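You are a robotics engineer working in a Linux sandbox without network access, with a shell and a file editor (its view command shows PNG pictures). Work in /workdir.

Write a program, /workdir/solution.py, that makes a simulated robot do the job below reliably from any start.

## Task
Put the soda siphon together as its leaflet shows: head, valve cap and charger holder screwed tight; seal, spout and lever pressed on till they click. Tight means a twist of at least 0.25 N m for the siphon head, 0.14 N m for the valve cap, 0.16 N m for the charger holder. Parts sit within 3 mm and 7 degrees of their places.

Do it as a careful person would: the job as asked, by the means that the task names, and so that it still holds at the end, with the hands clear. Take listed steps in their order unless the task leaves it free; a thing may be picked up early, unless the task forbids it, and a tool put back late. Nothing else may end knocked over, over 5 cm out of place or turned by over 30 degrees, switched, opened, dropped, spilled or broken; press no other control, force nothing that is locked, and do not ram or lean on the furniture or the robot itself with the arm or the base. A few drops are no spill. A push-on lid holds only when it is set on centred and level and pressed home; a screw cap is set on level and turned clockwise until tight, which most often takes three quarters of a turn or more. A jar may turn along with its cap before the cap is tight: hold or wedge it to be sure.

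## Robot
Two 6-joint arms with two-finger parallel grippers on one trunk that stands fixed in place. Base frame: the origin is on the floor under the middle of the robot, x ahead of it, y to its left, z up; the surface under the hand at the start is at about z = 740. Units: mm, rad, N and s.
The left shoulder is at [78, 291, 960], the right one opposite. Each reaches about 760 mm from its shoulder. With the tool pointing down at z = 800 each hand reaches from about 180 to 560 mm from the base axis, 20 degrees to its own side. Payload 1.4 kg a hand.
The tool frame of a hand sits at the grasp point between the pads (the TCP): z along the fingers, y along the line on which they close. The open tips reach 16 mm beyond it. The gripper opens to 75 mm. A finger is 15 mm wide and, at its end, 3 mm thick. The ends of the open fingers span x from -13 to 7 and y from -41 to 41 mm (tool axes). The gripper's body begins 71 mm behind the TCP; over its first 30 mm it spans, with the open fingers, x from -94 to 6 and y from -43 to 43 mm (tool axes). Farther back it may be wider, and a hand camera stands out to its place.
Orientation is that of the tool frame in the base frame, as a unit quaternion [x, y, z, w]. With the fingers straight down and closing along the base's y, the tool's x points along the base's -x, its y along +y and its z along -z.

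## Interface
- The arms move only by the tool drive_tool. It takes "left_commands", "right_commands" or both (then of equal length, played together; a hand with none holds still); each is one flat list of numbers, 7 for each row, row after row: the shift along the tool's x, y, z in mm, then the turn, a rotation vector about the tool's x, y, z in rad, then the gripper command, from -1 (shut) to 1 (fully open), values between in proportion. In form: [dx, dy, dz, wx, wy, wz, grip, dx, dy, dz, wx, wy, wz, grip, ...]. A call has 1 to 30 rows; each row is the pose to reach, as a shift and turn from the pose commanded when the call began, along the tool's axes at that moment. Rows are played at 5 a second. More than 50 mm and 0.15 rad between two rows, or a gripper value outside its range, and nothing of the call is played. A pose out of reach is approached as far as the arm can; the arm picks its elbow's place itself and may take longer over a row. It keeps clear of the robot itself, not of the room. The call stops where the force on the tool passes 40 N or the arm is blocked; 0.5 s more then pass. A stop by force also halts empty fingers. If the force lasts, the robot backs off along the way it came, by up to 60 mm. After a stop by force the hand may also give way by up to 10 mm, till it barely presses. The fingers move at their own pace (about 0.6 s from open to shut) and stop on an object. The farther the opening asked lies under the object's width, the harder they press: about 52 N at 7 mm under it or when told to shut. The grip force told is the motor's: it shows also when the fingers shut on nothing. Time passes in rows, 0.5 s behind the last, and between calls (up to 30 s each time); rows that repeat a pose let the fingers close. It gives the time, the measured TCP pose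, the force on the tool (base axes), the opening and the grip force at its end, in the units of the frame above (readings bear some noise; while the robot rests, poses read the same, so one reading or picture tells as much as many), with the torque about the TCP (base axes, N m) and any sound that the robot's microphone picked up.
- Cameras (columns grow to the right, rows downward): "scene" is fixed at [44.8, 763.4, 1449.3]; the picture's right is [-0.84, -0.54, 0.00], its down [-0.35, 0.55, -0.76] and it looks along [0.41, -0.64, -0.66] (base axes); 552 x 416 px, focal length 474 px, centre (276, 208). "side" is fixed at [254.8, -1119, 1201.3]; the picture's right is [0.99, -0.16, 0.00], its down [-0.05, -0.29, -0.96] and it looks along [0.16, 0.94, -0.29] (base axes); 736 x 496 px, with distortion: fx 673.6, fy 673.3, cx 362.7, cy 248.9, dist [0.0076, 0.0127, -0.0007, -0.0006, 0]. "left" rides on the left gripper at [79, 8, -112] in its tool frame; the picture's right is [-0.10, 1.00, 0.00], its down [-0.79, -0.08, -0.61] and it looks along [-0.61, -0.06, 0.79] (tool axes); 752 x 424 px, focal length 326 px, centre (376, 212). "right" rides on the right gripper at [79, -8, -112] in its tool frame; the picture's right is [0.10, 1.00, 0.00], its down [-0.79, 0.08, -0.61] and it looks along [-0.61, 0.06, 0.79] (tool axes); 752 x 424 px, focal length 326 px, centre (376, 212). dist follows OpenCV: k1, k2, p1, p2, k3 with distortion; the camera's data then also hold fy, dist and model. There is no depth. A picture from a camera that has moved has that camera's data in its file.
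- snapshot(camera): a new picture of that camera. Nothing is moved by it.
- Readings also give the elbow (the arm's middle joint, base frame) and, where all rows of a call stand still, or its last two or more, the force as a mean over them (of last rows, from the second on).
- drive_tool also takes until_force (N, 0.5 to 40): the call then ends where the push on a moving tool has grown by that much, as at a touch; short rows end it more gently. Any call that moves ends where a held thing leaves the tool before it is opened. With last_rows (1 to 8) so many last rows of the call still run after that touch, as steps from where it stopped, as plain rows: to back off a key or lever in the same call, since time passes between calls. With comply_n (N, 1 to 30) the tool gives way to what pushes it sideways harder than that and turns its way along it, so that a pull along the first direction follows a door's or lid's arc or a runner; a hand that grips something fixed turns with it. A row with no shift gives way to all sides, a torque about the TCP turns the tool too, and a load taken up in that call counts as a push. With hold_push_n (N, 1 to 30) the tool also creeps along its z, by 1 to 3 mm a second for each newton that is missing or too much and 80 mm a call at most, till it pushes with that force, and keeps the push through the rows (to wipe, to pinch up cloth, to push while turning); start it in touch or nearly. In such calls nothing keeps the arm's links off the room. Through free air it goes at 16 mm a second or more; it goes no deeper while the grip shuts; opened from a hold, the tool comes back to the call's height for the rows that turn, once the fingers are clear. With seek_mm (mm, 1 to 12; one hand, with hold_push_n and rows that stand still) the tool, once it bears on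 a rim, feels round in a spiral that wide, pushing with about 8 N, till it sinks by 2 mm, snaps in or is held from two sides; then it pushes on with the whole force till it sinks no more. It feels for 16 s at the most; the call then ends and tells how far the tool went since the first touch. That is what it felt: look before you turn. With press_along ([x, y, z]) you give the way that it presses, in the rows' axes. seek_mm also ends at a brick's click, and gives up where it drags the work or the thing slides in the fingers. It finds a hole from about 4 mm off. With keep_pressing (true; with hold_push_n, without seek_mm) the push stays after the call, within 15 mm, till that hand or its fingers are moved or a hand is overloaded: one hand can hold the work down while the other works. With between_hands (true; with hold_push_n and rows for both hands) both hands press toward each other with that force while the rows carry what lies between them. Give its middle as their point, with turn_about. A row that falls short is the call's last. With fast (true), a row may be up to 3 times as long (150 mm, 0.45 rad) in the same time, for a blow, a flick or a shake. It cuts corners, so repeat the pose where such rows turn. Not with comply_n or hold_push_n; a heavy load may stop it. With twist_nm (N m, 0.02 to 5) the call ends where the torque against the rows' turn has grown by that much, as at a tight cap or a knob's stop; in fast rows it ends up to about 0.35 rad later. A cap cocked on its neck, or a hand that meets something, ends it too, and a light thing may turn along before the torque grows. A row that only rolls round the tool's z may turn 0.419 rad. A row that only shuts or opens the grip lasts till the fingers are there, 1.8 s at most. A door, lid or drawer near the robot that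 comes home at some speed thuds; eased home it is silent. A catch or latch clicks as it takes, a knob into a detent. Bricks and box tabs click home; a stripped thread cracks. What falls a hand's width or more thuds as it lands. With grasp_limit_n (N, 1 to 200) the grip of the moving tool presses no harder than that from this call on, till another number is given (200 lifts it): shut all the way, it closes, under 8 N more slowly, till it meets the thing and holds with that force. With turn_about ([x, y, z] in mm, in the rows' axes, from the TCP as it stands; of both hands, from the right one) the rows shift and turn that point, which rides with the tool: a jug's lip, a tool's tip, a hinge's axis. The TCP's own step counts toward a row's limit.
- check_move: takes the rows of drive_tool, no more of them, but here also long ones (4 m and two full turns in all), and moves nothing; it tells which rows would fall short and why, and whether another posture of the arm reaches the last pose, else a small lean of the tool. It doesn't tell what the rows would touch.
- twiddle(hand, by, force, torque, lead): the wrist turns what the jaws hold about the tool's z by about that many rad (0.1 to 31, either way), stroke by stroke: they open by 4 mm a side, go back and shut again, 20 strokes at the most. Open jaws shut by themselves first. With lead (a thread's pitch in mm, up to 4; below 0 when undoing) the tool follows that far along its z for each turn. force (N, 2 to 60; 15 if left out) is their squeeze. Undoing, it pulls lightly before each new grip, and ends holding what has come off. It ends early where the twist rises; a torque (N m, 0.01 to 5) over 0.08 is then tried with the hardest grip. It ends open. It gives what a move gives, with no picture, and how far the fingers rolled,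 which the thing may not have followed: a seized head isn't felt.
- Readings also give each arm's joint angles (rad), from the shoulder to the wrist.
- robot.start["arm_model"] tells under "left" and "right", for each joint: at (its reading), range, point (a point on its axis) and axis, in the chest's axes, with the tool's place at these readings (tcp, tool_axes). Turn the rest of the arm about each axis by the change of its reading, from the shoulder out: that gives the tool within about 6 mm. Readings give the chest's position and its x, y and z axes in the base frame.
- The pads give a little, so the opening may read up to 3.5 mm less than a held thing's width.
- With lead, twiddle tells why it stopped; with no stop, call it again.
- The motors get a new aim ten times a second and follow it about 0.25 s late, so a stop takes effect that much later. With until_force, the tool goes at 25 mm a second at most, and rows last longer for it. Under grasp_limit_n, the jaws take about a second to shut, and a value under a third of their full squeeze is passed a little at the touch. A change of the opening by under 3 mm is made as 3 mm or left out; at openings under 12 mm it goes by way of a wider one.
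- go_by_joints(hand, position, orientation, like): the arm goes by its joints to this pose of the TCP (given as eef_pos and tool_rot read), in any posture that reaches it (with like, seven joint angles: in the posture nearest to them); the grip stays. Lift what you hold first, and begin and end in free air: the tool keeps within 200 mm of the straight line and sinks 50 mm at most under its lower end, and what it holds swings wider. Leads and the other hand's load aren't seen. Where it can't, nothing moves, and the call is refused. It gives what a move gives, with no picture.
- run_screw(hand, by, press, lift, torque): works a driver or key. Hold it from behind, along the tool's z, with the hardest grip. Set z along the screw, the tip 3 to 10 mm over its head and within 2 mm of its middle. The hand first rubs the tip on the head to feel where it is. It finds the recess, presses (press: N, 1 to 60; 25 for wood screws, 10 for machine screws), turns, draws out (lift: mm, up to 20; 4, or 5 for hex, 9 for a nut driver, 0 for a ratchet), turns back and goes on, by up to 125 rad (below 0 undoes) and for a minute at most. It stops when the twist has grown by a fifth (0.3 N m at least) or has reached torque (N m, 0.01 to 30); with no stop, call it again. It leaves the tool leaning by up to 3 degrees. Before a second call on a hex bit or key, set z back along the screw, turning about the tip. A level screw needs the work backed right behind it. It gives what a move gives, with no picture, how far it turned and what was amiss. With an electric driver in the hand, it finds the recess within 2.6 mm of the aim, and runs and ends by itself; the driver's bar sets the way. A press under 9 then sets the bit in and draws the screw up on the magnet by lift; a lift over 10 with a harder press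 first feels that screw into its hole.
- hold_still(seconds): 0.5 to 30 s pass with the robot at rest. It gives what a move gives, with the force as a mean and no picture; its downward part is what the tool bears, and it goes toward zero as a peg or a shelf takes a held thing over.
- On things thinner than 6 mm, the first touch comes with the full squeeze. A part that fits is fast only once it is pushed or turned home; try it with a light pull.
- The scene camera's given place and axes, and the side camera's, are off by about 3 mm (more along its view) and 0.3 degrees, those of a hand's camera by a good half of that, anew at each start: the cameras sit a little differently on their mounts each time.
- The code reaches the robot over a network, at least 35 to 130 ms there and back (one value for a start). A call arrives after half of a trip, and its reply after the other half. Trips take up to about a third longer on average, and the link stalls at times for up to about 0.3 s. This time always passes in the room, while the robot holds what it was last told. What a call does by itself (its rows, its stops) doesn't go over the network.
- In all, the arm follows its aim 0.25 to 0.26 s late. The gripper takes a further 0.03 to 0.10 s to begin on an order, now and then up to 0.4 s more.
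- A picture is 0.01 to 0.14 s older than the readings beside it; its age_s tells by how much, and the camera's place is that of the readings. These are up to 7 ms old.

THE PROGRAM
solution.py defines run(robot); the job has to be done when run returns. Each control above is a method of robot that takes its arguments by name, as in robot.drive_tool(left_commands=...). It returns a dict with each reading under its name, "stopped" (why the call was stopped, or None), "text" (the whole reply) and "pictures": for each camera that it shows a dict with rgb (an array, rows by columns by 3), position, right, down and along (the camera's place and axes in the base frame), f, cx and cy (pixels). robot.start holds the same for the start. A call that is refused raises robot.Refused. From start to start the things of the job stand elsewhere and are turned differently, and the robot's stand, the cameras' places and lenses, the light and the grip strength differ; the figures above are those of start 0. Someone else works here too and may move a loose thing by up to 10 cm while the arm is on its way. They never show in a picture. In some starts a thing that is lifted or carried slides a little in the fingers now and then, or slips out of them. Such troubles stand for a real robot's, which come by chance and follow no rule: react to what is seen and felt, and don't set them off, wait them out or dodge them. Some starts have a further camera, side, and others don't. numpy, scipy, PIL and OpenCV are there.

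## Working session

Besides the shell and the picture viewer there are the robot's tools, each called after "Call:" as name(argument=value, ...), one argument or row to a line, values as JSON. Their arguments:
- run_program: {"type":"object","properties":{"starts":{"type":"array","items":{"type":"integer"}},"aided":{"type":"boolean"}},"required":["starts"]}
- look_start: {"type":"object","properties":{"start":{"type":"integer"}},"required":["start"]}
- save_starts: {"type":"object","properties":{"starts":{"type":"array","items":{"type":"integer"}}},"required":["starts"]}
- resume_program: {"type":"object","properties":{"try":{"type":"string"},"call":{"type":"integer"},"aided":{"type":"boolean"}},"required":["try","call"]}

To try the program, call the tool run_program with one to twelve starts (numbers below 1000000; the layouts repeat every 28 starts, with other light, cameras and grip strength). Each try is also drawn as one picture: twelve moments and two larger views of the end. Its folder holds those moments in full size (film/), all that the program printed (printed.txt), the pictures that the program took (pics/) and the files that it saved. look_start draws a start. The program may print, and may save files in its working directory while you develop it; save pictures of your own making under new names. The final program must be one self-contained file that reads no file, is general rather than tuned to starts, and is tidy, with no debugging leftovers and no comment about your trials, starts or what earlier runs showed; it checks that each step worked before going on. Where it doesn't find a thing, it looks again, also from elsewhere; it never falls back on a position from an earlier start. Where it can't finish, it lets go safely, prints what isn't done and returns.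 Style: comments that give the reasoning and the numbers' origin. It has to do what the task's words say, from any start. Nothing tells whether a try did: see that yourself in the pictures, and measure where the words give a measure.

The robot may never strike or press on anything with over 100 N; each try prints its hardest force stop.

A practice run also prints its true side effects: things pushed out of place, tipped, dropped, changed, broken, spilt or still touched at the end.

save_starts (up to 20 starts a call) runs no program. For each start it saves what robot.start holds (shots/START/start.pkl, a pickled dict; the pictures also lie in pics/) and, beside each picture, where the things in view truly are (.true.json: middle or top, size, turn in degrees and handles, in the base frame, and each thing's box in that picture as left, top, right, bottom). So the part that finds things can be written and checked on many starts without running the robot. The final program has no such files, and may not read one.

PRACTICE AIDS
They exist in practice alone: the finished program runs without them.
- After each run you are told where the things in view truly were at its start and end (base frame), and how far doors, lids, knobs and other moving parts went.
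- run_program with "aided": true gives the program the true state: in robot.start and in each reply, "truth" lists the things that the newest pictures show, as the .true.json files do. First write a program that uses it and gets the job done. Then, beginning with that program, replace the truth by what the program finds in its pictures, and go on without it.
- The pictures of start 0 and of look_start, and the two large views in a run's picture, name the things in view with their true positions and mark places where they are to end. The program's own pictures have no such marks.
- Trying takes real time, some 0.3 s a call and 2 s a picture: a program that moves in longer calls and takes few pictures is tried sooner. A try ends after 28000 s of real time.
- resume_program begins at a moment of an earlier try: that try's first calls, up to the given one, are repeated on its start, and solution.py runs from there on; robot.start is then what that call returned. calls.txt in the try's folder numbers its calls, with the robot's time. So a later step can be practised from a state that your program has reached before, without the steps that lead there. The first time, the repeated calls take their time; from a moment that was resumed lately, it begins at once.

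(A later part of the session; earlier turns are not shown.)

```bash
cd /workdir; cat src/i_skills.py
```

```text
# ---------------------------------------------------------------------------
# Looking, picking up and setting down
# ---------------------------------------------------------------------------

# These six views of each hand cover the table in reach, and their turns show the wrist's errors.
SURVEY = [(290, 190, 1010, 0, -2), (380, 220, 1030, 0, 14), (470, 220, 1050, 0, 30), (400, 90, 1000, 80, 0),
          (430, 330, 1000, -80, 0), (330, 300, 995, 90, -12)]
SQUEEZE = {"riser": 20, "gasket": 10, "seal": 4, "spring": 10}  # N; thin plastic, rubber and the spring would give


class Hands(Planner):
    def __init__(self, robot):
        super().__init__(robot)
        self.held = dict.fromkeys(SIDE)  # the Hold that each hand grips
        self.set_on = set()  # parts that were last let go on their seats
        self.presumed = set()  # those of them that weren't seen there, but nowhere else either

    def load(self, hand):
        return next((name for name in self.things() if self.parent[name] == hand), None)

    def look(self, hands, *wanted):
        """Takes pictures and learns from all in them. Tells which things were seen in place and which missed."""
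        pictures, seen = [self.snap(hand) for hand in hands], {}
        on_head = [name for name in wanted if self.parent[name] == "head"]
        for name in set(on_head) - SPINS:
            if min(self.grip.values()) > 0:  # shut fingers hold it still, and would pass for its edges
                self.find_swing(name, pictures)
        # A fit of the spring in its tower would take the tower's edges for its own.
        sunk = {"spring"} & {name for name in on_head if self.height(name) < 9}
        for picture in pictures:
            for name, there in self.see(picture, set(wanted) - sunk).items():
                seen[name] = there or seen.get(name, False)
        if sunk or ("spring" in on_head and not seen.get("spring")):
            seen["spring"] = self.find_spring(pictures)
        return seen

    def miss(self, name):
        self.strayed.add(name)
        return Trouble(f"the {name} isn't where it was")

    def need(self, *names):
        if lost := self.strayed.intersection(names):
            raise Lost(f"the {lost.pop()} has yet to be found")

    def park(self, hand):
        goal = aimed(hand, *PARKED)
        if np.linalg.norm(gap(self.pose(hand), goal)[:3]) > 30:
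            self.travel(hand, goal)

    def survey(self):
        """Pictures of the whole table. Every survey after the first takes them from a little elsewhere."""
        pictures, aside = [], np.array([40, 60, 15, 25, 5]) * bool(self.support)
        for hand in SIDE:
            self.park(hand)
        for hand in [hand for hand in SIDE if not self.held[hand]]:
            for view in SURVEY:
                goal = aimed(hand, *(view + aside * self.chance.uniform(-1, 1, 5)))
                q = self.posture(hand, goal)
                if leeway(q) > 0 and Room(self, hand).clearance(goal, q, OPEN, True) > 20:
                    self.travel(hand, goal, OPEN)
                    pictures.append(self.snap(hand))
                    self.see_fingers(pictures[-1])
                    self.see(pictures[-1], [])
            self.park(hand)
        return pictures

    def close_views(self, hand, spot, radius):
        """Goes on to each of two views of a spot that lie at a wide angle."""
        across = []
        self.park(OTHER[hand])
        for _ in range(2):
            if self.view(hand, spot, radius, across):
                yield
                across = [spot - self.pose(hand + " eye")[:3, 3]]

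    def free_hand(self, spot):
        hand = "left" if spot[1] > 0 else "right"
        return OTHER[hand] if self.held[hand] else hand

    def inspect(self, name):
        """Seeks a thing in close pictures of where it was thought to be. Its neighbours may have strayed with it."""
        self.strayed.add(name)
        spot, pictures, seen = apply(self.pose(name), SHAPES[name].middle), [], []
        hand, stack = self.free_hand(spot), name in self.parent.values()
        near = [other for other in self.placed() if other in SEATS and not self.parent[other]
                and math.dist(spot, apply(self.pose(other), SHAPES[other].middle)) < 150]
        for _ in self.close_views(hand, spot + 40 * stack * UP, SHAPES[name].radius):
            pictures.append(self.snap(hand))
            seen.append(self.see(pictures[-1], near))
        if pictures and stack:
            self.find_siphon(pictures)
        elif pictures:
            self.find(pictures, [name], spot)
        self.strayed.update(other for other in near if {each.get(other) for each in seen} - {None} == {False})

    def seek(self, name):
        """Looks for a thing where it last was, then all over the table. What shows but faintly gets a close look."""
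        if name in self.parent:
            self.inspect(name)
        if name in self.strayed and name not in self.parent.values():
            self.find(self.survey(), [name])
            if name not in self.strayed and self.support[name] < 0.6:
                self.inspect(name)
        if name in self.strayed:
            if name not in self.set_on:
                raise Lost(f"the {name} is nowhere to be seen")
            self.expect(name, 1)
            self.strayed.remove(name)
            self.presumed.add(name)

    def expect(self, name, doubt):
        """Takes a part to be on its seat, for want of better knowledge."""
        seat = SEATS[name]
        spread = sigmas((1, 1, 1 + seat.loose / 2), 2) * doubt
        self.add(name, seat.parent, seat.T @ shift(z=seat.loose / 2), np.diag(spread ** 2))
        self.set_on.add(name)

    def lose(self, name):
        """Notes that a part has left the fingers: into its seat if it was over that, else somewhere on the table."""
        self.held[self.parent[name]] = None
        if self.over_seat(name):
            self.expect(name, 2.5)
        else:
            T = resting(name, RESTS[name][0], *self.pose(name)[:2, 3], 0)
            self.add(name, None, T, resting_spread(name, T, 5, 5))
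            self.strayed.add(name)

    def begin(self):
        """Finds all things on the table."""
        for hand in SIDE:
            x, y, z = self.read[hand][:3, 3]
            if z < 985 and self.floor > TABLE:
                self.slide(hand, pose((min(x, 400), y, 990), self.read[hand]))
        if self.floor > TABLE:
            pictures = self.survey()
            # The boldest things set the cameras right. The leaflet comes next, as its print may pass for a small part.
            self.find(pictures, list(CUES)[:7])
            if "bottle" in self.strayed:
                raise Lost("the bottle is nowhere to be seen")
            self.find_leaflet(pictures)
            self.find_table(pictures)
            self.find(pictures)
            self.floor = TABLE
        for name in SEATS:
            if name in self.strayed or self.support[name] < 0.5 or not usual(name, self.pose(name)):
                self.seek(name)
                self.support[name] = 1

    def close_in(self, name, hand, T, opening, stops):
        """Brings a hand to the pose T on a thing, looking anew when it is so many mm from there."""
        anchors = {name} | ({"head"} if self.parent[name] == "head" else set())
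        for back in stops:
            self.slide(hand, self.pose(name) @ T @ shift(z=-back))
            self.unsettle(name, 1 + back / 12)
            seen = self.look([hand], *anchors)
            if {seen[anchor] for anchor in anchors if anchor in seen} == {False}:
                raise self.miss(self.root(name))
            if self.grip[hand] != opening:
                self.fingers(hand, opening)
        goal = self.pose(name) @ T
        self.slide(hand, goal, 8)
        if self.settle(hand, goal, 0.8) > 3 + self.setbacks:
            self.withdraw(hand, 18)
            self.strayed.add(self.root(name))
            raise Trouble(f"something is in the way at the {name}")

    def squeeze(self, name, hand, width, force):
        self.fingers(hand, 0, grasp_limit_n=force)
        if not self.grips(hand, width):
            raise self.miss(self.root(name))

    def grips(self, hand, width):
        """Whether the fingers have stopped on something so wide. The pads give by up to 3.5 mm."""
        return max(width - 5, 0.6) < self.opening[hand] < width + 3

    def pick(self, name, grasp):
        hand, lift, base = grasp.hand, 25, self.parent[name]
        if base:
            lift = max(SEATS[name].entry + HOVER - self.height(name), 5)
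        self.park(OTHER[hand])
        self.presumed.discard(name)
        near = self.pose(name) @ grasp.T @ shift(z=-BACK)
        roomy = Room(self, hand).clearance(near, self.posture(hand, near), OPEN) > 8
        self.travel(hand, near, OPEN if roomy else grasp.opening)
        self.close_in(name, hand, grasp.T, grasp.opening, (BACK, 18))
        self.squeeze(name, hand, grasp.hold.width, SQUEEZE.get(name, 200))
        # The pads centre the part between them and set its sides along them.
        pads = pose(apply(self.pose(name), grasp.hold.frame[:3, 3]), self.pose(hand))
        T, off = inv(pads) @ self.pose(name), apply(inv(self.pose(hand)), pads[:3, 3])[1]
        axis, spread = (T @ grasp.hold.frame)[:3, 2], sigmas((0.5, 0.2, 0.5), (0.5, 1.5, 0.5))
        if abs(axis[1]) > 0.14:
            T, spread = pose(R=swing(axis, axis * (1, 0, 1))) @ T, 4 * spread
        self.hang(name, hand, pads @ shift(y=-off) @ T, pads, (1, 0, 1, 1, 1, 1), spread)
        self.held[hand] = grasp.hold
        self.set_on.discard(name)
        if base and angle((T := self.pose(name))[:3, 2], UP) < 20:  # it would jam if it were drawn out leaning
            self.slide(hand, pose(T[:3, 3], swing(T[:3, 2], UP) @ T[:3, :3]) @ inv(self.local[name]), 4)
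        goal = shift(z=lift) @ self.pose(hand)
        self.slide(hand, goal, 8)
        self.settle(hand, goal, 6)  # a load makes the wrist sag
        self.look([hand], name)

    def aim(self, kind, name, T):
        """The pose, spun as suits the arm, in which to leave a held part at a station; None if there is none."""
        hand, grasp = self.parent[name], inv(self.local[name])
        family = Family(self.held[hand], 0, spins(10 if name in SPINS else 360) @ grasp)
        station = kind(self, {hand: Room(self, hand, OTHER[hand])}, name, T, [family], 0.2)
        station.costs[hand] += np.abs(self.posture(hand, T @ family.poses) - self.q[hand]).max(axis=1) / 5
        _, best = station.best(hand, 0)
        return None if best is None else T @ best @ inv(grasp)

    def let_go(self, name, parent, T, spread, play):
        hand = self.parent[name]
        self.fingers(hand, self.held[hand].width + 2 * play)
        self.add(name, parent, inv(self.pose(parent)) @ T, spread)
        self.held[hand] = None

    def set_down(self, name, T=None):
        """Puts a held thing on the table: at a pose if that can be done, else wherever it can."""
        # Where the fingers reach below it, it has to be let go a little above the table.
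        anywhere = (shift(z=lift) @ resting(name, tilt, *spot, degrees) for lift in (0, 3, 8, 18)
                    for spot in itertools.islice(self.free_spots(name), 5)
                    for tilt in RESTS[name] for degrees in range(0, 360, 360 if name in SPINS and tilt % 180 == 0 else 30))
        aims = (self.aim(OnTable, name, T) for T in itertools.chain([] if T is None else [T], anywhere))
        hand, T = self.parent[name], next((T for T in aims if T is not None), None)
        if T is None:
            raise Trouble(f"the {name} can't be set down")
        self.park(OTHER[hand])
        above = shift(z=25) @ T @ inv(self.local[name])
        ways = (self.low_way(hand, above, shun) for shun in (1, 0.25, 0) if name == "bottle")
        if poses := next(filter(None, ways), None):
            self.thread(hand, poses, 22)
        else:
            self.travel(hand, above)
        self.unsettle(name)
        self.look([hand], name)
        self.slide(hand, shift(z=4) @ T @ inv(self.local[name]), 8)
        self.step(hand, (lowest(name, T) - 1 - lowest(name, self.pose(name))) * UP, 1.5)
        off = gap(T, self.pose(name))[:3]
        if np.linalg.norm(off) > 15 or lowest(name, self.pose(name)) > lowest(name, T) + 7:
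            self.vacant &= np.linalg.norm(PLACES - T[:2, 3], axis=2) > 30
            self.step(hand, 30 * UP)
            raise Trouble(f"the {name} doesn't come down on the table")
        T = shift(*off[:2], TABLE - lowest(name, T)) @ T
        self.let_go(name, None, T, resting_spread(name, T, 4, 4), PLAY)
        self.withdraw(hand, BACK)
        self.loosen(hand, sigmas(2, 0.3))
        if not self.look([hand], name).get(name):
            self.seek(name)

    def hemming(self, spot):
        """The cost of the parts that would be hard to take, each in its turn, if the siphon were built at a spot."""
        cost = 0
        with contextlib.ExitStack() as stack:
            stack.enter_context(self.supposing("bottle", shift(*spot, TABLE)))
            for name in SEATS:
                cost += np.clip(OnTable(self, self.rooms(), name, self.pose(name), families(name)).least() - 6, 0, 15)
                stack.enter_context(self.supposing(name, self.seat(name)))
        return cost

    def move_bottle(self):
        """Stands the bottle where both arms can work on it, and it is in the way of as little as may be."""
        if self.parent["bottle"]:
            return self.set_down("bottle")
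        self.need("bottle")
        rooms, kinds, spots = self.rooms(), families("bottle"), list(itertools.islice(self.free_spots("bottle"), 6))
        here, *stations = [OnTable(self, rooms, "bottle", T, kinds)
                           for T in [self.pose("bottle")] + [shift(*spot, TABLE) for spot in spots]]
        stays = [math.dist(spot, here.T[:2, 3]) < 25 for spot in spots]
        _, index = cheapest(2 * np.arange(len(spots)), lambda k: (
            self.hemming(spots[k]) if stays[k] or transfer(here, stations[k]) else np.inf), 6)
        if index is not None and not stays[index]:
            self.pick("bottle", transfer(here, stations[index]))
            self.set_down("bottle", stations[index].T)

    def draw_in(self, name):
        """Draws a low part to where it can be taken, with the shut fingertips on its middle or in its hole.

        With the camera rolled to the side, they reach some 40 mm farther than any grasp. They steepen on the way,
        so that the palm passes over what stands nearer.
        """
        start, over = self.pose(name), apply(self.pose(name), SHAPES[name].middle) + 50 * UP
        hand, sunk = self.free_hand(over), SHAPES[name].cast(start, over, -UP[None])[0][0]
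        tip = pose((*over[:2], max(over[2] - sunk, TABLE + 5))) @ turn("z", heading(over - shoulder(hand)))
        tools = np.array([[tip @ turn("z", yaw) @ turn("y", steeper - lean) @ DOWN @ turn("z", roll) @ shift(z=-16)
                           for yaw in range(-20, 21, 10) for lean in range(30, 61, 5) for roll in (-90, -70, 70, 90)]
                          for steeper in (0, 6, 12)])
        room, options = Room(self, hand, name, OTHER[hand]), []
        for far, veer in itertools.product((40, 70), range(-60, 61, 20)):
            shifts = np.array([pose(-far * share * (tip @ turn("z", veer))[:3, 0]) for share in (0, 0.5, 1)])
            ways = np.array([tools[0] @ shift(z=-BACK), *shifts[:, None] @ tools])
            postures = self.posture(hand, ways)
            cost, index = cheapest(strain(postures).max(axis=0) + self.whim(ways.shape[1]), lambda k: crowding(min(
                room.clearance(T, q, 1) for T, q in zip(ways[:, k], postures[:, k]))), 20)
            if index is not None and min(room.tree.query(apply(T @ start, SHAPES[name].skin))[0].min() for T in shifts[1:]) > 5:
                taking = OnTable(self, self.rooms(name), name, shifts[-1] @ start, families(name)).least()
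                options.append((cost + min(taking, 15 + abs(veer) / 20), shifts[-1], ways[:, index]))
        if not options:
            raise Trouble(f"the {name} is out of reach")
        _, drawn, (near, first, _, last) = min(options, key=lambda option: option[0])
        self.park(OTHER[hand])
        self.travel(hand, near, 1)
        self.close_in(name, hand, inv(start) @ first, 1, (BACK, 18))
        self.slide(hand, last @ inv(first) @ self.pose(hand), 5)
        self.slide(hand, shift(z=25) @ self.pose(hand))
        self.local[name] = drawn @ self.local[name]
        self.seek(name)

    def fetch(self, name):
        """Takes a part in hand so that it can be fitted, by way of the table if need be."""
        for good in (6, 12, 99):
            tall = highest(name, self.pose(name)) > TABLE + 40
            ways = [(1, 0), (0.45, 0)] + ([(0.45, 25), (0.45, -25)] if tall else [])
            plans = (self.plan(name, *way, good) for way in ways)
            grasp, stop = next((plan for plan in plans if plan[0]), (None, None))
            if grasp:
                self.pick(name, grasp)
                if stop is None:
                    return
                self.set_down(name, stop.T)
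            elif self.setbacks and not tall:
                self.draw_in(name)
            else:
                self.strayed.add(name)  # it may not lie quite as it seemed to
                raise Trouble(f"there is no way to take the {name}")
        raise Trouble(f"the {name} doesn't come to lie as it should")


# ---------------------------------------------------------------------------
# Fitting the parts
# ---------------------------------------------------------------------------

class Fitter(Hands):
    def __init__(self, robot):
        super().__init__(robot)
        self.seated, self.done = set(), []  # parts that are on their seats, and those that need nothing more
        self.wound = {}  # by how many degrees each has been screwed since it was set on

    def tool_for(self, name, height, aside=(0, 0, 0), spun=None):
        """The tool's pose that has the held part above its seat."""
        seat = self.seat(name)
        if name in SPINS:
            seat = seat @ turn("z", heading((inv(seat) @ (self.pose(name) if spun is None else spun))[:3, 0]))
        return pose(aside) @ seat @ shift(z=height) @ inv(self.local[name])

    def watch(self, hand, spot, drop, anew=False):
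        """Brings the other hand's camera to see a spot from the side, leaving this hand room to go down."""
        other = OTHER[hand]
        lines = [spot - self.pose(each + " eye")[:3, 3] for each in [hand] + [other, other] * anew]
        self.view(other, spot, 12, lines, drop)

    def carry(self, name):
        """Takes a held part to just above its entry, with the other hand watching."""
        hand, entry, T = self.parent[name], SEATS[name].entry, self.aim(OnSeat, name, self.seat(name))
        if T is None:
            self.set_down(name)
            raise Trouble(f"the {name} can't be fitted as it was held")
        self.park(OTHER[hand])
        self.travel(hand, self.tool_for(name, entry + HOVER + 3, spun=T))
        self.watch(hand, apply(T, (0, 0, entry + 3)), self.height(name))

    def sight(self, name, doubt):
        """Looks with both cameras at a held part and its seat, which may both have moved; tells whether the part shows."""
        hand, base = self.parent[name], SEATS[name].parent
        pictures = [self.snap(hand), self.snap(OTHER[hand])]
        for share in (doubt, 3, 6):
            self.unsettle(name, share)
            self.unsettle(base, share / 2)
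            seen = [self.see(picture, (name, base)) for picture in pictures]
            part, seat = ({each.get(thing) for each in seen} - {None} for thing in (name, base))
            if False not in part and seat != {False}:
                break
        if seat == {False}:
            raise self.miss("bottle")
        if part == {False} or angle(self.pose(name)[:3, 2], UP) > 12:
            raise Trouble(f"the {name} has turned in the fingers")
        return True in part

    def lower(self, name, goal, aside):
        """Lowers a held part towards a height above its seat; tells whether it got there.

        The arm is a spring of 1 to 3 N/mm, so a part that is caught shows as a lag behind the command, as a force,
        or by being pushed aside. Short steps keep all that small: 2 N sideways would tip the bottle.
        """
        hand, entry, lag, forces = self.parent[name], SEATS[name].entry, -1.0, []  # friction takes up the first mm
        while (now := self.height(name)) > goal + 0.6:
            way = self.astray(name) + aside[:2]
            if np.linalg.norm(way) > 2.5 and len(forces) > 1 and now < entry + 1:
                return False
            down = 1.5 if now > entry - 4 or now < goal + 3 or lag > 1 else 8 if goal + 16 < now < entry - 16 else 2.5
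            if entry + 1 < now < entry + 3.5 and np.linalg.norm(way) > 0.7 and len(forces) < 5:
                down = 0.5  # it waits above the rim till it is centred
            reply = self.step(hand, (*np.clip(0.7 * way, -1.2, 1.2) * (lag < 1), -down), max(down / 3, 1.6))
            lag = max(0.8 * lag + down - (now - self.height(name)), 0)
            forces.append(reply[hand + "_ft_force"][2])
            if lag > 2.3 or (len(forces) > 2 and forces[-1] > np.median(forces[:-1]) + 4):
                return False
        return True

    def insert(self, name):
        """Pecks at a seat till the part goes in as far as the fingers allow.

        The closest fits have 0.4 mm of play, and both the pictures and each move are off by about as much. So a
        part that is caught is lifted and tried again close by, in a widening pattern and with other views of it.
        """
        hand, seat = self.parent[name], SEATS[name]
        level, shows = seat.entry, self.sight(name, 1.5)
        self.slide(hand, self.tool_for(name, level + HOVER), 6)
        for peck in range(16):
            if peck % 4 == 3 or not shows:
                self.slide(hand, self.tool_for(name, seat.entry + HOVER), 6)
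                self.watch(hand, apply(self.seat(name), (0, 0, seat.entry + 3)), self.height(name), True)
                level = seat.entry
            aside = 0.17 * math.sqrt(peck) * turn("z", 137.5 * peck)[:3, 0]
            self.slide(hand, self.tool_for(name, level + 4.5, aside), 4)
            shows = self.sight(name, 0.6 if peck else 0.3)
            if not shows and level == seat.entry:
                continue
            self.slide(hand, self.tool_for(name, level + 4, aside), 4)
            goal = release_height(name, inv(self.local[name]), self.held[hand].width)
            # A part that is deep in a bore may as well drop the last bit.
            enough = min(goal + max(seat.rim / 14, 2), (seat.rim if seat.rim > 0 else seat.entry) - 1)
            if self.lower(name, goal, aside) or self.height(name) < enough:
                # A light part may have been pushed up between the pads instead.
                self.sight(name, 1)
                if self.height(name) < enough and np.linalg.norm(self.astray(name)) < 2.7:
                    return
            self.step(hand, 4 * UP, 2)
            level, shows = min(self.height(name) + 8, seat.entry), True
        raise Trouble(f"the {name} doesn't go in")

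    def proud(self, name):
        """How far above its seat a part stands that has been set on but not yet fastened."""
        return 0 if name in CLICKS and self.clicked else SEATS[name].loose

    def release(self, name):
        """Lets a part go in its seat, and checks that it stays there."""
        hand = self.parent[name]
        T = self.tool_for(name, self.proud(name)) @ self.local[name]
        # A spout or lever droops by 6 degrees on its pin, and may swing on it.
        spread = sigmas((0.7, 0.7, 2), (1.5, 1.5, 3) if name in SPINS else (2, 5, 0))
        wide = min(self.held[hand].width + 2 * PLAY, OPEN)
        roomy = Room(self, hand).clearance(self.pose(hand), self.q[hand], wide) > 4
        self.let_go(name, SEATS[name].parent, T, np.diag(spread ** 2), PLAY if roomy else 3)
        self.set_on.add(name)
        self.wound[name] = 0
        self.withdraw(hand, 35)
        self.check(name, [hand, OTHER[hand]])

    def sits(self, name, hands):
        """Whether a part is seen to be set on as it should, or is hidden in its seat."""
        def looks():
            if hands:
                yield hands
                self.loosen(name, sigmas((1.5, 1.5, 5), 5))
                yield hands
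            spot = apply(self.seat(name), (0, 0, SEATS[name].entry))
            hand = self.free_hand(spot)
            for _ in self.close_views(hand, spot, 15):
                yield [hand]

        shown = False
        for cameras in looks():
            seen = self.look(cameras, name, SEATS[name].parent).get(name)
            shown, off = seen or (shown and seen is None), inv(self.seat(name)) @ self.pose(name)
            # A part on its way home is no worse off than one that has just been set on.
            if ((seen is not False or name in self.presumed) and np.abs(off[:2, 3]).max() < 2.7
                    and -2.7 < off[2, 3] < self.proud(name) + 2.7 and angle(off[:3, 2], UP) < SEATS[name].droop):
                self.seated.add(name)
                return True
        self.seated.discard(name)
        if not shown:
            self.strayed.add(name)
        return False

    def check(self, name, hands):
        if not self.sits(name, hands):
            raise Trouble(f"the {name} doesn't sit as it should")
```

```bash
cd /workdir; cat src/j_fasten.py src/k_job.py
```

```text
# ---------------------------------------------------------------------------
# Screwing and pressing
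# ---------------------------------------------------------------------------

# Where each screwed part is gripped, and the twist (N m) that the task asks for.
THREADS = {"head": (Hold(shift(z=53), 22.4), 0.25), "cap": (Hold(shift(z=11), 32), 0.14),
           "holder": (Hold(shift(z=62), 29.6), 0.16)}
FREE = 1040  # degrees for which each thread runs freely; it then gets stiff, and stops after three turns
# Where each part that clicks is pressed. Spout and lever are gripped, since they lock at whatever bearing they have
# when they click. The seal ends flush with its ring, so the fingertips, 10 mm apart, just bear on it.
CLICKS = {"spout": Hold(shift(z=13), 15.4, False), "seal": Hold(shift(z=9.7), 10), "lever": Hold(shift(z=39), 15.8, False)}


def from_above(middle, degrees, lean, depth):
    """Tool poses that lean about the pads' line, with the fingertips so deep beyond a point."""
    return pose(middle) @ np.array([turn("z", a) for a in degrees]) @ turn("y", -lean) @ DOWN @ shift(-1, 0, depth - 16)


class Fastener(Fitter):
    def downward(self, hand, force, share=0.7):
        """A push from the fingertips that ends so near the middle of the bottle's foot that it can't tip it."""
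        way = self.pose("bottle")[:3, 3] - apply(self.pose(hand), (0, 0, 12))
        return force * unit(way * (share, share, 1))

    def stroke(self, name, degrees=None):
        """The cost, hand, first tool pose on the seat, and sweep of the best stroke that turns a screwed part.

        With degrees, it is the whole siphon that is to turn so far, with this part for a handle.
        """
        hold, options = THREADS[name][0], []
        middle = apply(self.seat(name) @ shift(z=self.height(name) if name in self.seated else 0), hold.frame[:3, 3])
        axis = self.pose("bottle")[:3, 3] if degrees else middle
        sweeps = np.arange(0, min(degrees or 150, 150) + 10, 10)
        turns = pose(axis) @ np.array([turn("z", -a) for a in sweeps]) @ pose(-axis)
        for hand, room in self.rooms(name).items():
            for lean in (10, 15, 20, 25, 35):
                firsts = from_above(middle, range(0, 360, 10), lean, 8)
                poses = turns[:, None] @ firsts
                postures = self.posture(hand, np.array([poses, shift(z=-10) @ poses, poses @ shift(z=-20)]))
                free = leeway(postures).min(axis=0) > 0.08
                clear = [within and room.clearance(T, q, hold.width + 2 * PLAY) > 3
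                         for T, q, within in zip(firsts, postures[0, 0], free[0])]
                free &= [np.roll(clear, 0 if degrees else k) for k in range(len(sweeps))]
                sweep = 10 * free.cumprod(axis=0).sum(axis=0) - 10
                if sweep.max() >= min(40, sweeps[-1]):
                    first = np.flatnonzero(sweep == sweep.max())
                    options.append(((sweeps[-1] - sweep.max()) / 30 + lean / 15, hand,
                                    inv(self.seat(name)) @ firsts[first[len(first) // 2]], sweep.max()))
        return min(options, key=lambda option: option[0], default=(np.inf, None, None, 0))

    def reach(self, name, hand, T, opening):
        """Takes a hand to 20 mm short of a pose on the siphon."""
        if hand is None:
            raise Trouble(f"no hand can get at the {name}")
        self.park(OTHER[hand])
        self.travel(hand, (self.seat if name in SPINS else self.pose)(name) @ T @ shift(z=-20), opening)

    def turn_siphon(self, degrees):
        """Turns the siphon clockwise on the table by its topmost screwed part, which can't come loose that way."""
        name = [name for name in THREADS if name in self.done][-1]
        width = THREADS[name][0].width
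        while degrees > 7:
            _, hand, T, sweep = self.stroke(name, degrees)
            self.reach(name, hand, T, width + 2 * PLAY)
            self.close_in(name, hand, inv(self.pose(name)) @ self.seat(name) @ T, width + 2 * PLAY, (20,))
            self.squeeze(name, hand, width, 200)
            before = self.pose("head")
            turned = self.spin(hand, self.pose("bottle")[:3, 3], min(sweep, degrees))
            self.local["bottle"] = self.local["bottle"] @ turn("z", -turned)
            self.fingers(hand, width + 2 * PLAY)
            self.withdraw(hand, 25)
            self.loosen("bottle", sigmas((3, 3, 0), (0, 0, 5)))
            seen = self.look([hand], name, "head")
            if not (seen.get(name) or seen.get("head")):
                raise self.miss("bottle")
            degrees -= max((-heading((inv(before) @ self.pose("head"))[:3, 0]) + 20) % 360 - 20, 5)

    def screw(self, name):
        """Screws a part down: in long strokes while it runs freely, then in small steps up to its stop.

        A long stroke against the stop could turn the siphon along unfelt, and drag it over. The joints' friction
        mostly puts 0.1 N m into the reading, at times 0.25. So the part is tight at 0.33 N m over its due, or,
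        if the siphon turns along before that, once three grips have come to 0.15 N m over it.
        """
        (hold, torque), seat, firm = THREADS[name], SEATS[name], 0
        _, hand, T, sweep = self.stroke(name)
        self.reach(name, hand, T, hold.width + 2 * PLAY)
        first = (self.seat(name) @ T)[:3, :3]
        for grips in range(FREE // sweep + 12):
            middle = apply(self.pose(name), hold.frame[:3, 3])
            grasp = inv(self.pose(name)) @ pose(middle, first) @ shift(-1, 0, 8 - 16)
            self.close_in(name, hand, grasp, hold.width + 2 * PLAY, (0,) if grips else (20, 0))
            self.squeeze(name, hand, hold.width, 200)
            middle, free, turned, most = apply(self.pose(name), hold.frame[:3, 3]), FREE - self.wound[name], 0, 0
            if free > 10:
                self.bear(hand, self.downward(hand, 12))
                turned = self.spin(hand, middle, min(sweep, free), twist_nm=0.15)
            if free <= 10 or self.last["stopped"]:
                more, most = self.tighten(hand, middle, torque + 0.33, min(sweep + 15 - turned, 30))
                self.loosen("bottle", sigmas((1, 1, 0), (0, 0, more / 6)), pose(middle))
                turned += more
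            self.bear(hand, np.zeros(3))
            self.fingers(hand, hold.width + 2 * PLAY)
            self.wound[name] += turned
            sunk = min(seat.loose * turned / 1080, self.height(name))
            self.local[name] = self.local[name] @ shift(z=-sunk) @ turn("z", -turned)
            self.loosen(name, sigmas((0, 0, 0.3), (0, 0, 5)))
            self.unsettle(name, 2)
            firm += most > torque + 0.15
            if tight := most > torque + 0.33 or firm == 3:
                self.withdraw(hand, 25)
            self.look([hand], name, "head")
            if tight and self.height(name) < seat.loose / 2:
                return
            if tight:
                raise Trouble(f"the {name} jams before it is home")
            self.spin(hand, middle, -turned)
        if self.height(name) > seat.loose / 2:
            self.seated.discard(name)
        raise Trouble(f"the {name} doesn't get tight")

    def tighten(self, hand, middle, torque, degrees):
        """Twists in small steps up to a torque, unless the siphon drags the hand aside. Tells the turn and the torque.

        Pressed flat on the table, the bottle stands 0.025 N m for each newton, and gives way before a thread would.
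        """
        self.bear(hand, self.downward(hand, 22, 1))
        held, turned, most = apply(inv(self.pose(hand)), middle), 0, 0
        for _ in range(int(degrees / 2)):
            turned += self.spin(hand, middle, 2)
            most = max(most, self.last[hand + "_ft_torque"][2])
            if most > torque or self.last["stopped"] or math.dist(apply(self.pose(hand), held)[:2], middle[:2]) > 4:
                break
        return turned + self.spin(hand, middle, -2), most

    def pressing(self, name):
        """The cost, hand and tool pose on the seat that suit pressing a part home."""
        hold, options = CLICKS[name], []
        middle = apply(self.seat(name), hold.frame[:3, 3])
        bearings = np.arange(0, 360, 15 if hold.round else 180) + heading(self.seat(name)[:3, 0])
        poses = np.concatenate([from_above(middle, bearings, lean, 0) for lean in range(-15, 36, 5)])
        poses = poses @ (shift(x=-0.3) if hold.round else shift(z=7))
        line = unit((self.pose("bottle")[:3, 3] - middle) * (0.7, 0.7, 1))
        # A part that has swung on its pin is gripped as it stands, and turned back.
        swung = self.pose(name) @ inv(self.seat(name)) if name in self.seated and not hold.round else pose()
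        above, met = shift(z=4) @ poses, shift(z=4) @ swung @ poses
        ways = np.array([above, met, met @ shift(z=-20), above @ shift(z=-20), shift(z=-15) @ poses])
        for hand, room in self.rooms(name).items():
            postures = self.posture(hand, ways)
            # The wrist is soft, so it had best lie on the line of the push.
            wrists = poses[:, :3] @ np.r_[-WRIST_TO_TCP, 1] - middle
            costs = strain(postures, 0.1).max(axis=0) + np.linalg.norm(np.cross(wrists, line), axis=1) / 25
            opening = hold.width + (0 if hold.round else 2 * PLAY)
            cost, index = cheapest(costs + self.whim(len(costs)), lambda k: crowding(min(
                room.clearance(T, q, opening) for T, q in zip(ways[:3, k], postures[:3, k]))), 20)
            if index is not None:
                options.append((cost, hand, inv(self.seat(name)) @ poses[index]))
        return min(options, key=lambda option: option[0], default=(np.inf, None, None))

    def press(self, name):
        hold, (_, hand, T) = CLICKS[name], self.pressing(name)
        opening = hold.width + (0 if hold.round else 2 * PLAY)
        self.reach(name, hand, T, opening)
        self.watch(hand, apply(self.pose(name), hold.frame[:3, 3]), 25)
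        self.unsettle(name, 2)
        self.look([hand, OTHER[hand]], name, "head")
        if hold.round:
            above = shift(z=self.height(name) + 3)
            self.close_in(name, hand, inv(self.pose(name)) @ self.seat(name) @ above @ T, opening, (4,))
            self.step(hand, -3 * UP, 1)
        else:
            self.close_in(name, hand, T, opening, (8,))
            self.squeeze(name, hand, hold.width, 200)
            self.straighten(name, hand)
        self.push(hand)
        self.fingers(hand, opening)
        self.withdraw(hand, 25)
        if self.clicked:
            self.local[name] = self.local[name] @ shift(z=-self.height(name))
        self.loosen(name, sigmas((0.2, 0.2, 1.5), 2))
        self.unsettle(name, 2)
        if not self.clicked:
            self.check(name, [hand, OTHER[hand]])
            raise Trouble(f"the {name} doesn't click")
        self.look([hand, OTHER[hand]], name, "head")

    def straighten(self, name, hand):
        """Sets a gripped part upright on its pin and turns it to its bearing."""
        for turns in range(5):
            self.loosen(name, sigmas(0.2, (2, 2, 1)))
            self.unsettle(name, 0.5)
            seen = self.look([hand, OTHER[hand]], name, "head").get(name)
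            off = gap(self.pose(name), self.seat(name)) * (0, 0, 0, 1, 1, 1)
            if seen and np.abs(off / sigmas(1, (3, 3, 1.5))).max() < 1 + turns / 4:
                return
            straight = nudge(self.pose(name), off)
            self.slide(hand, straight @ inv(self.pose(name)) @ self.pose(hand), 4)
            self.local[name] = inv(self.pose("head")) @ straight
        raise Trouble(f"the {name} doesn't come to point the right way")

    def push(self, hand):
        """Pushes ever harder till something clicks, staying under the robot's force stop at 40 N."""
        start, way = apply(self.pose(hand), (0, 0, 16)), self.downward(hand, 1)
        for force in range(6, 60, 3):
            reply = self.bear(hand, force * way)
            slid = np.linalg.norm((apply(self.pose(hand), (0, 0, 16)) - start)[:2]) > 12
            if self.clicked or slid or reply["stopped"] or np.linalg.norm(reply[hand + "_ft_force"]) > 37:
                break
        self.bear(hand, np.zeros(3))


# ---------------------------------------------------------------------------
# The job
# ---------------------------------------------------------------------------

TRIES = 10  # for each step


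class Job(Fastener):
    def effort(self, name):
        """The cost of what is still to do with a part, as the siphon now stands."""
        cost = self.stroke(name)[0] if name in THREADS else self.pressing(name)[0] if name in CLICKS else 0
        if name in self.seated:
            return cost
        rooms, kinds = self.rooms(name), families(name)
        here, seat = OnTable(self, rooms, name, self.pose(name), kinds), OnSeat(self, rooms, name, self.seat(name), kinds)
        # A grasp that can't be had where the part lies can be had after setting it down elsewhere,
        # and what can't be fastened as it stands may yet be after another turn.
        return seat.least(np.minimum(here.rough, np.minimum.reduceat(here.bias(), here.starts[:-1]) + 4)) + min(cost, 12)

    def orient(self, name):
        """Turns the siphon so that a seat off its axis lies well for the hands."""
        if not SEATS[name].T[:2, 3].any():
            return
        turns = np.arange(0, 360, 30)

        def turned(index, reckon):
            with self.supposing("bottle", self.pose("bottle") @ turn("z", -turns[index])):
                return reckon(name)

        costs = (turns > 0) * 2 + turns / 180 + [turned(index, self.effort) for index in range(len(turns))]
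        _, index = cheapest(costs, lambda index: 0 if name in self.seated or turned(index, self.plan)[0] else 50, 6)
        if index:
            self.turn_siphon(turns[index])

    def mount(self, name):
        self.need("bottle", name)
        if self.parent[name] == SEATS[name].parent and name not in self.seated:
            if not self.sits(name, []) and name in self.strayed:
                raise Trouble(f"the {name} isn't on its seat")
        if self.parent[name] in SIDE and self.setbacks % 3 == 2:
            self.set_down(name)  # a new grasp may do better
        if name not in self.seated:
            if self.parent[name] not in SIDE:
                self.orient(name)
                self.fetch(name)
            self.carry(name)
            self.insert(name)
            self.release(name)
        if name in THREADS or (name in CLICKS and not self.clicked):
            if self.effort(name) > 8:
                self.orient(name)
            (self.screw if name in THREADS else self.press)(name)
        self.done.append(name)

    def back_off(self):
        """Ends any push, and takes the hands out of the work."""
        for hand in SIDE:
            if self.force[hand].any():
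                self.bear(hand, np.zeros(3))
        # An empty hand that is in the clear goes first, as it may be in the other's way.
        clearances = {hand: Room(self, hand, OTHER[hand]).clearance_at(self.q[hand]) for hand in SIDE}
        for hand in sorted(SIDE, key=lambda hand: (bool(self.load(hand)), -clearances[hand])):
            name = self.load(hand)
            if name:
                self.fingers(hand, 0)
                if not self.grips(hand, self.held[hand].width):
                    self.lose(name)
                    name = None
            if self.over_seat(name):
                self.slide(hand, shift(z=max(SEATS[name].entry + HOVER - self.height(name), 0)) @ self.pose(hand), 6)
            elif not name and clearances[hand] < 15:
                self.fingers(hand, self.opening[hand] + PLAY)
                self.withdraw(hand, BACK)
            elif not name:
                self.park(hand)

    def recover(self):
        """Finds again what has strayed. Setbacks that go on may come from the siphon having been moved."""
        if self.setbacks % 3 == 0 and "bottle" in self.parent.values():
            self.strayed.add("bottle")
        sought = set()
        while name := next((name for name in self.things() if name in self.strayed - sought), None):
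            sought.add(name)
            with contextlib.suppress(Lost):  # it may not be needed yet, and show again later
                self.seek(name)

    def attempt(self, step, *args):
        """Does a step, starting over from where things stand after each setback."""
        for self.setbacks in range(TRIES):
            try:
                if self.setbacks:
                    self.back_off()
                    if step != self.finish:
                        self.recover()
                return step(*args)
            except (Trouble, self.robot.Refused) as trouble:
                print(f"Setback: {trouble}.")
        raise Trouble("too many setbacks")

    def finish(self):
        """Leaves both hands empty and clear of everything."""
        self.back_off()
        for hand in SIDE:
            if name := self.load(hand):
                self.set_down(name)
        for hand in SIDE:
            self.park(hand)

    def work(self):
        self.attempt(self.begin)
        self.attempt(self.move_bottle)
        for name in SEATS:
            self.clicked = False
            self.attempt(self.mount, name)


def run(robot):
    job = Job(robot)
    try:
        job.work()
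        print("The siphon is put together.", *[f"The {name} was put in, but not seen in place." for name in job.presumed])
    except Trouble:
        print("Not done:", ", ".join(name for name in SEATS if name not in job.done))
    try:
        job.attempt(job.finish)
    except Trouble:
        print("Not done: taking the hands clear.")
```

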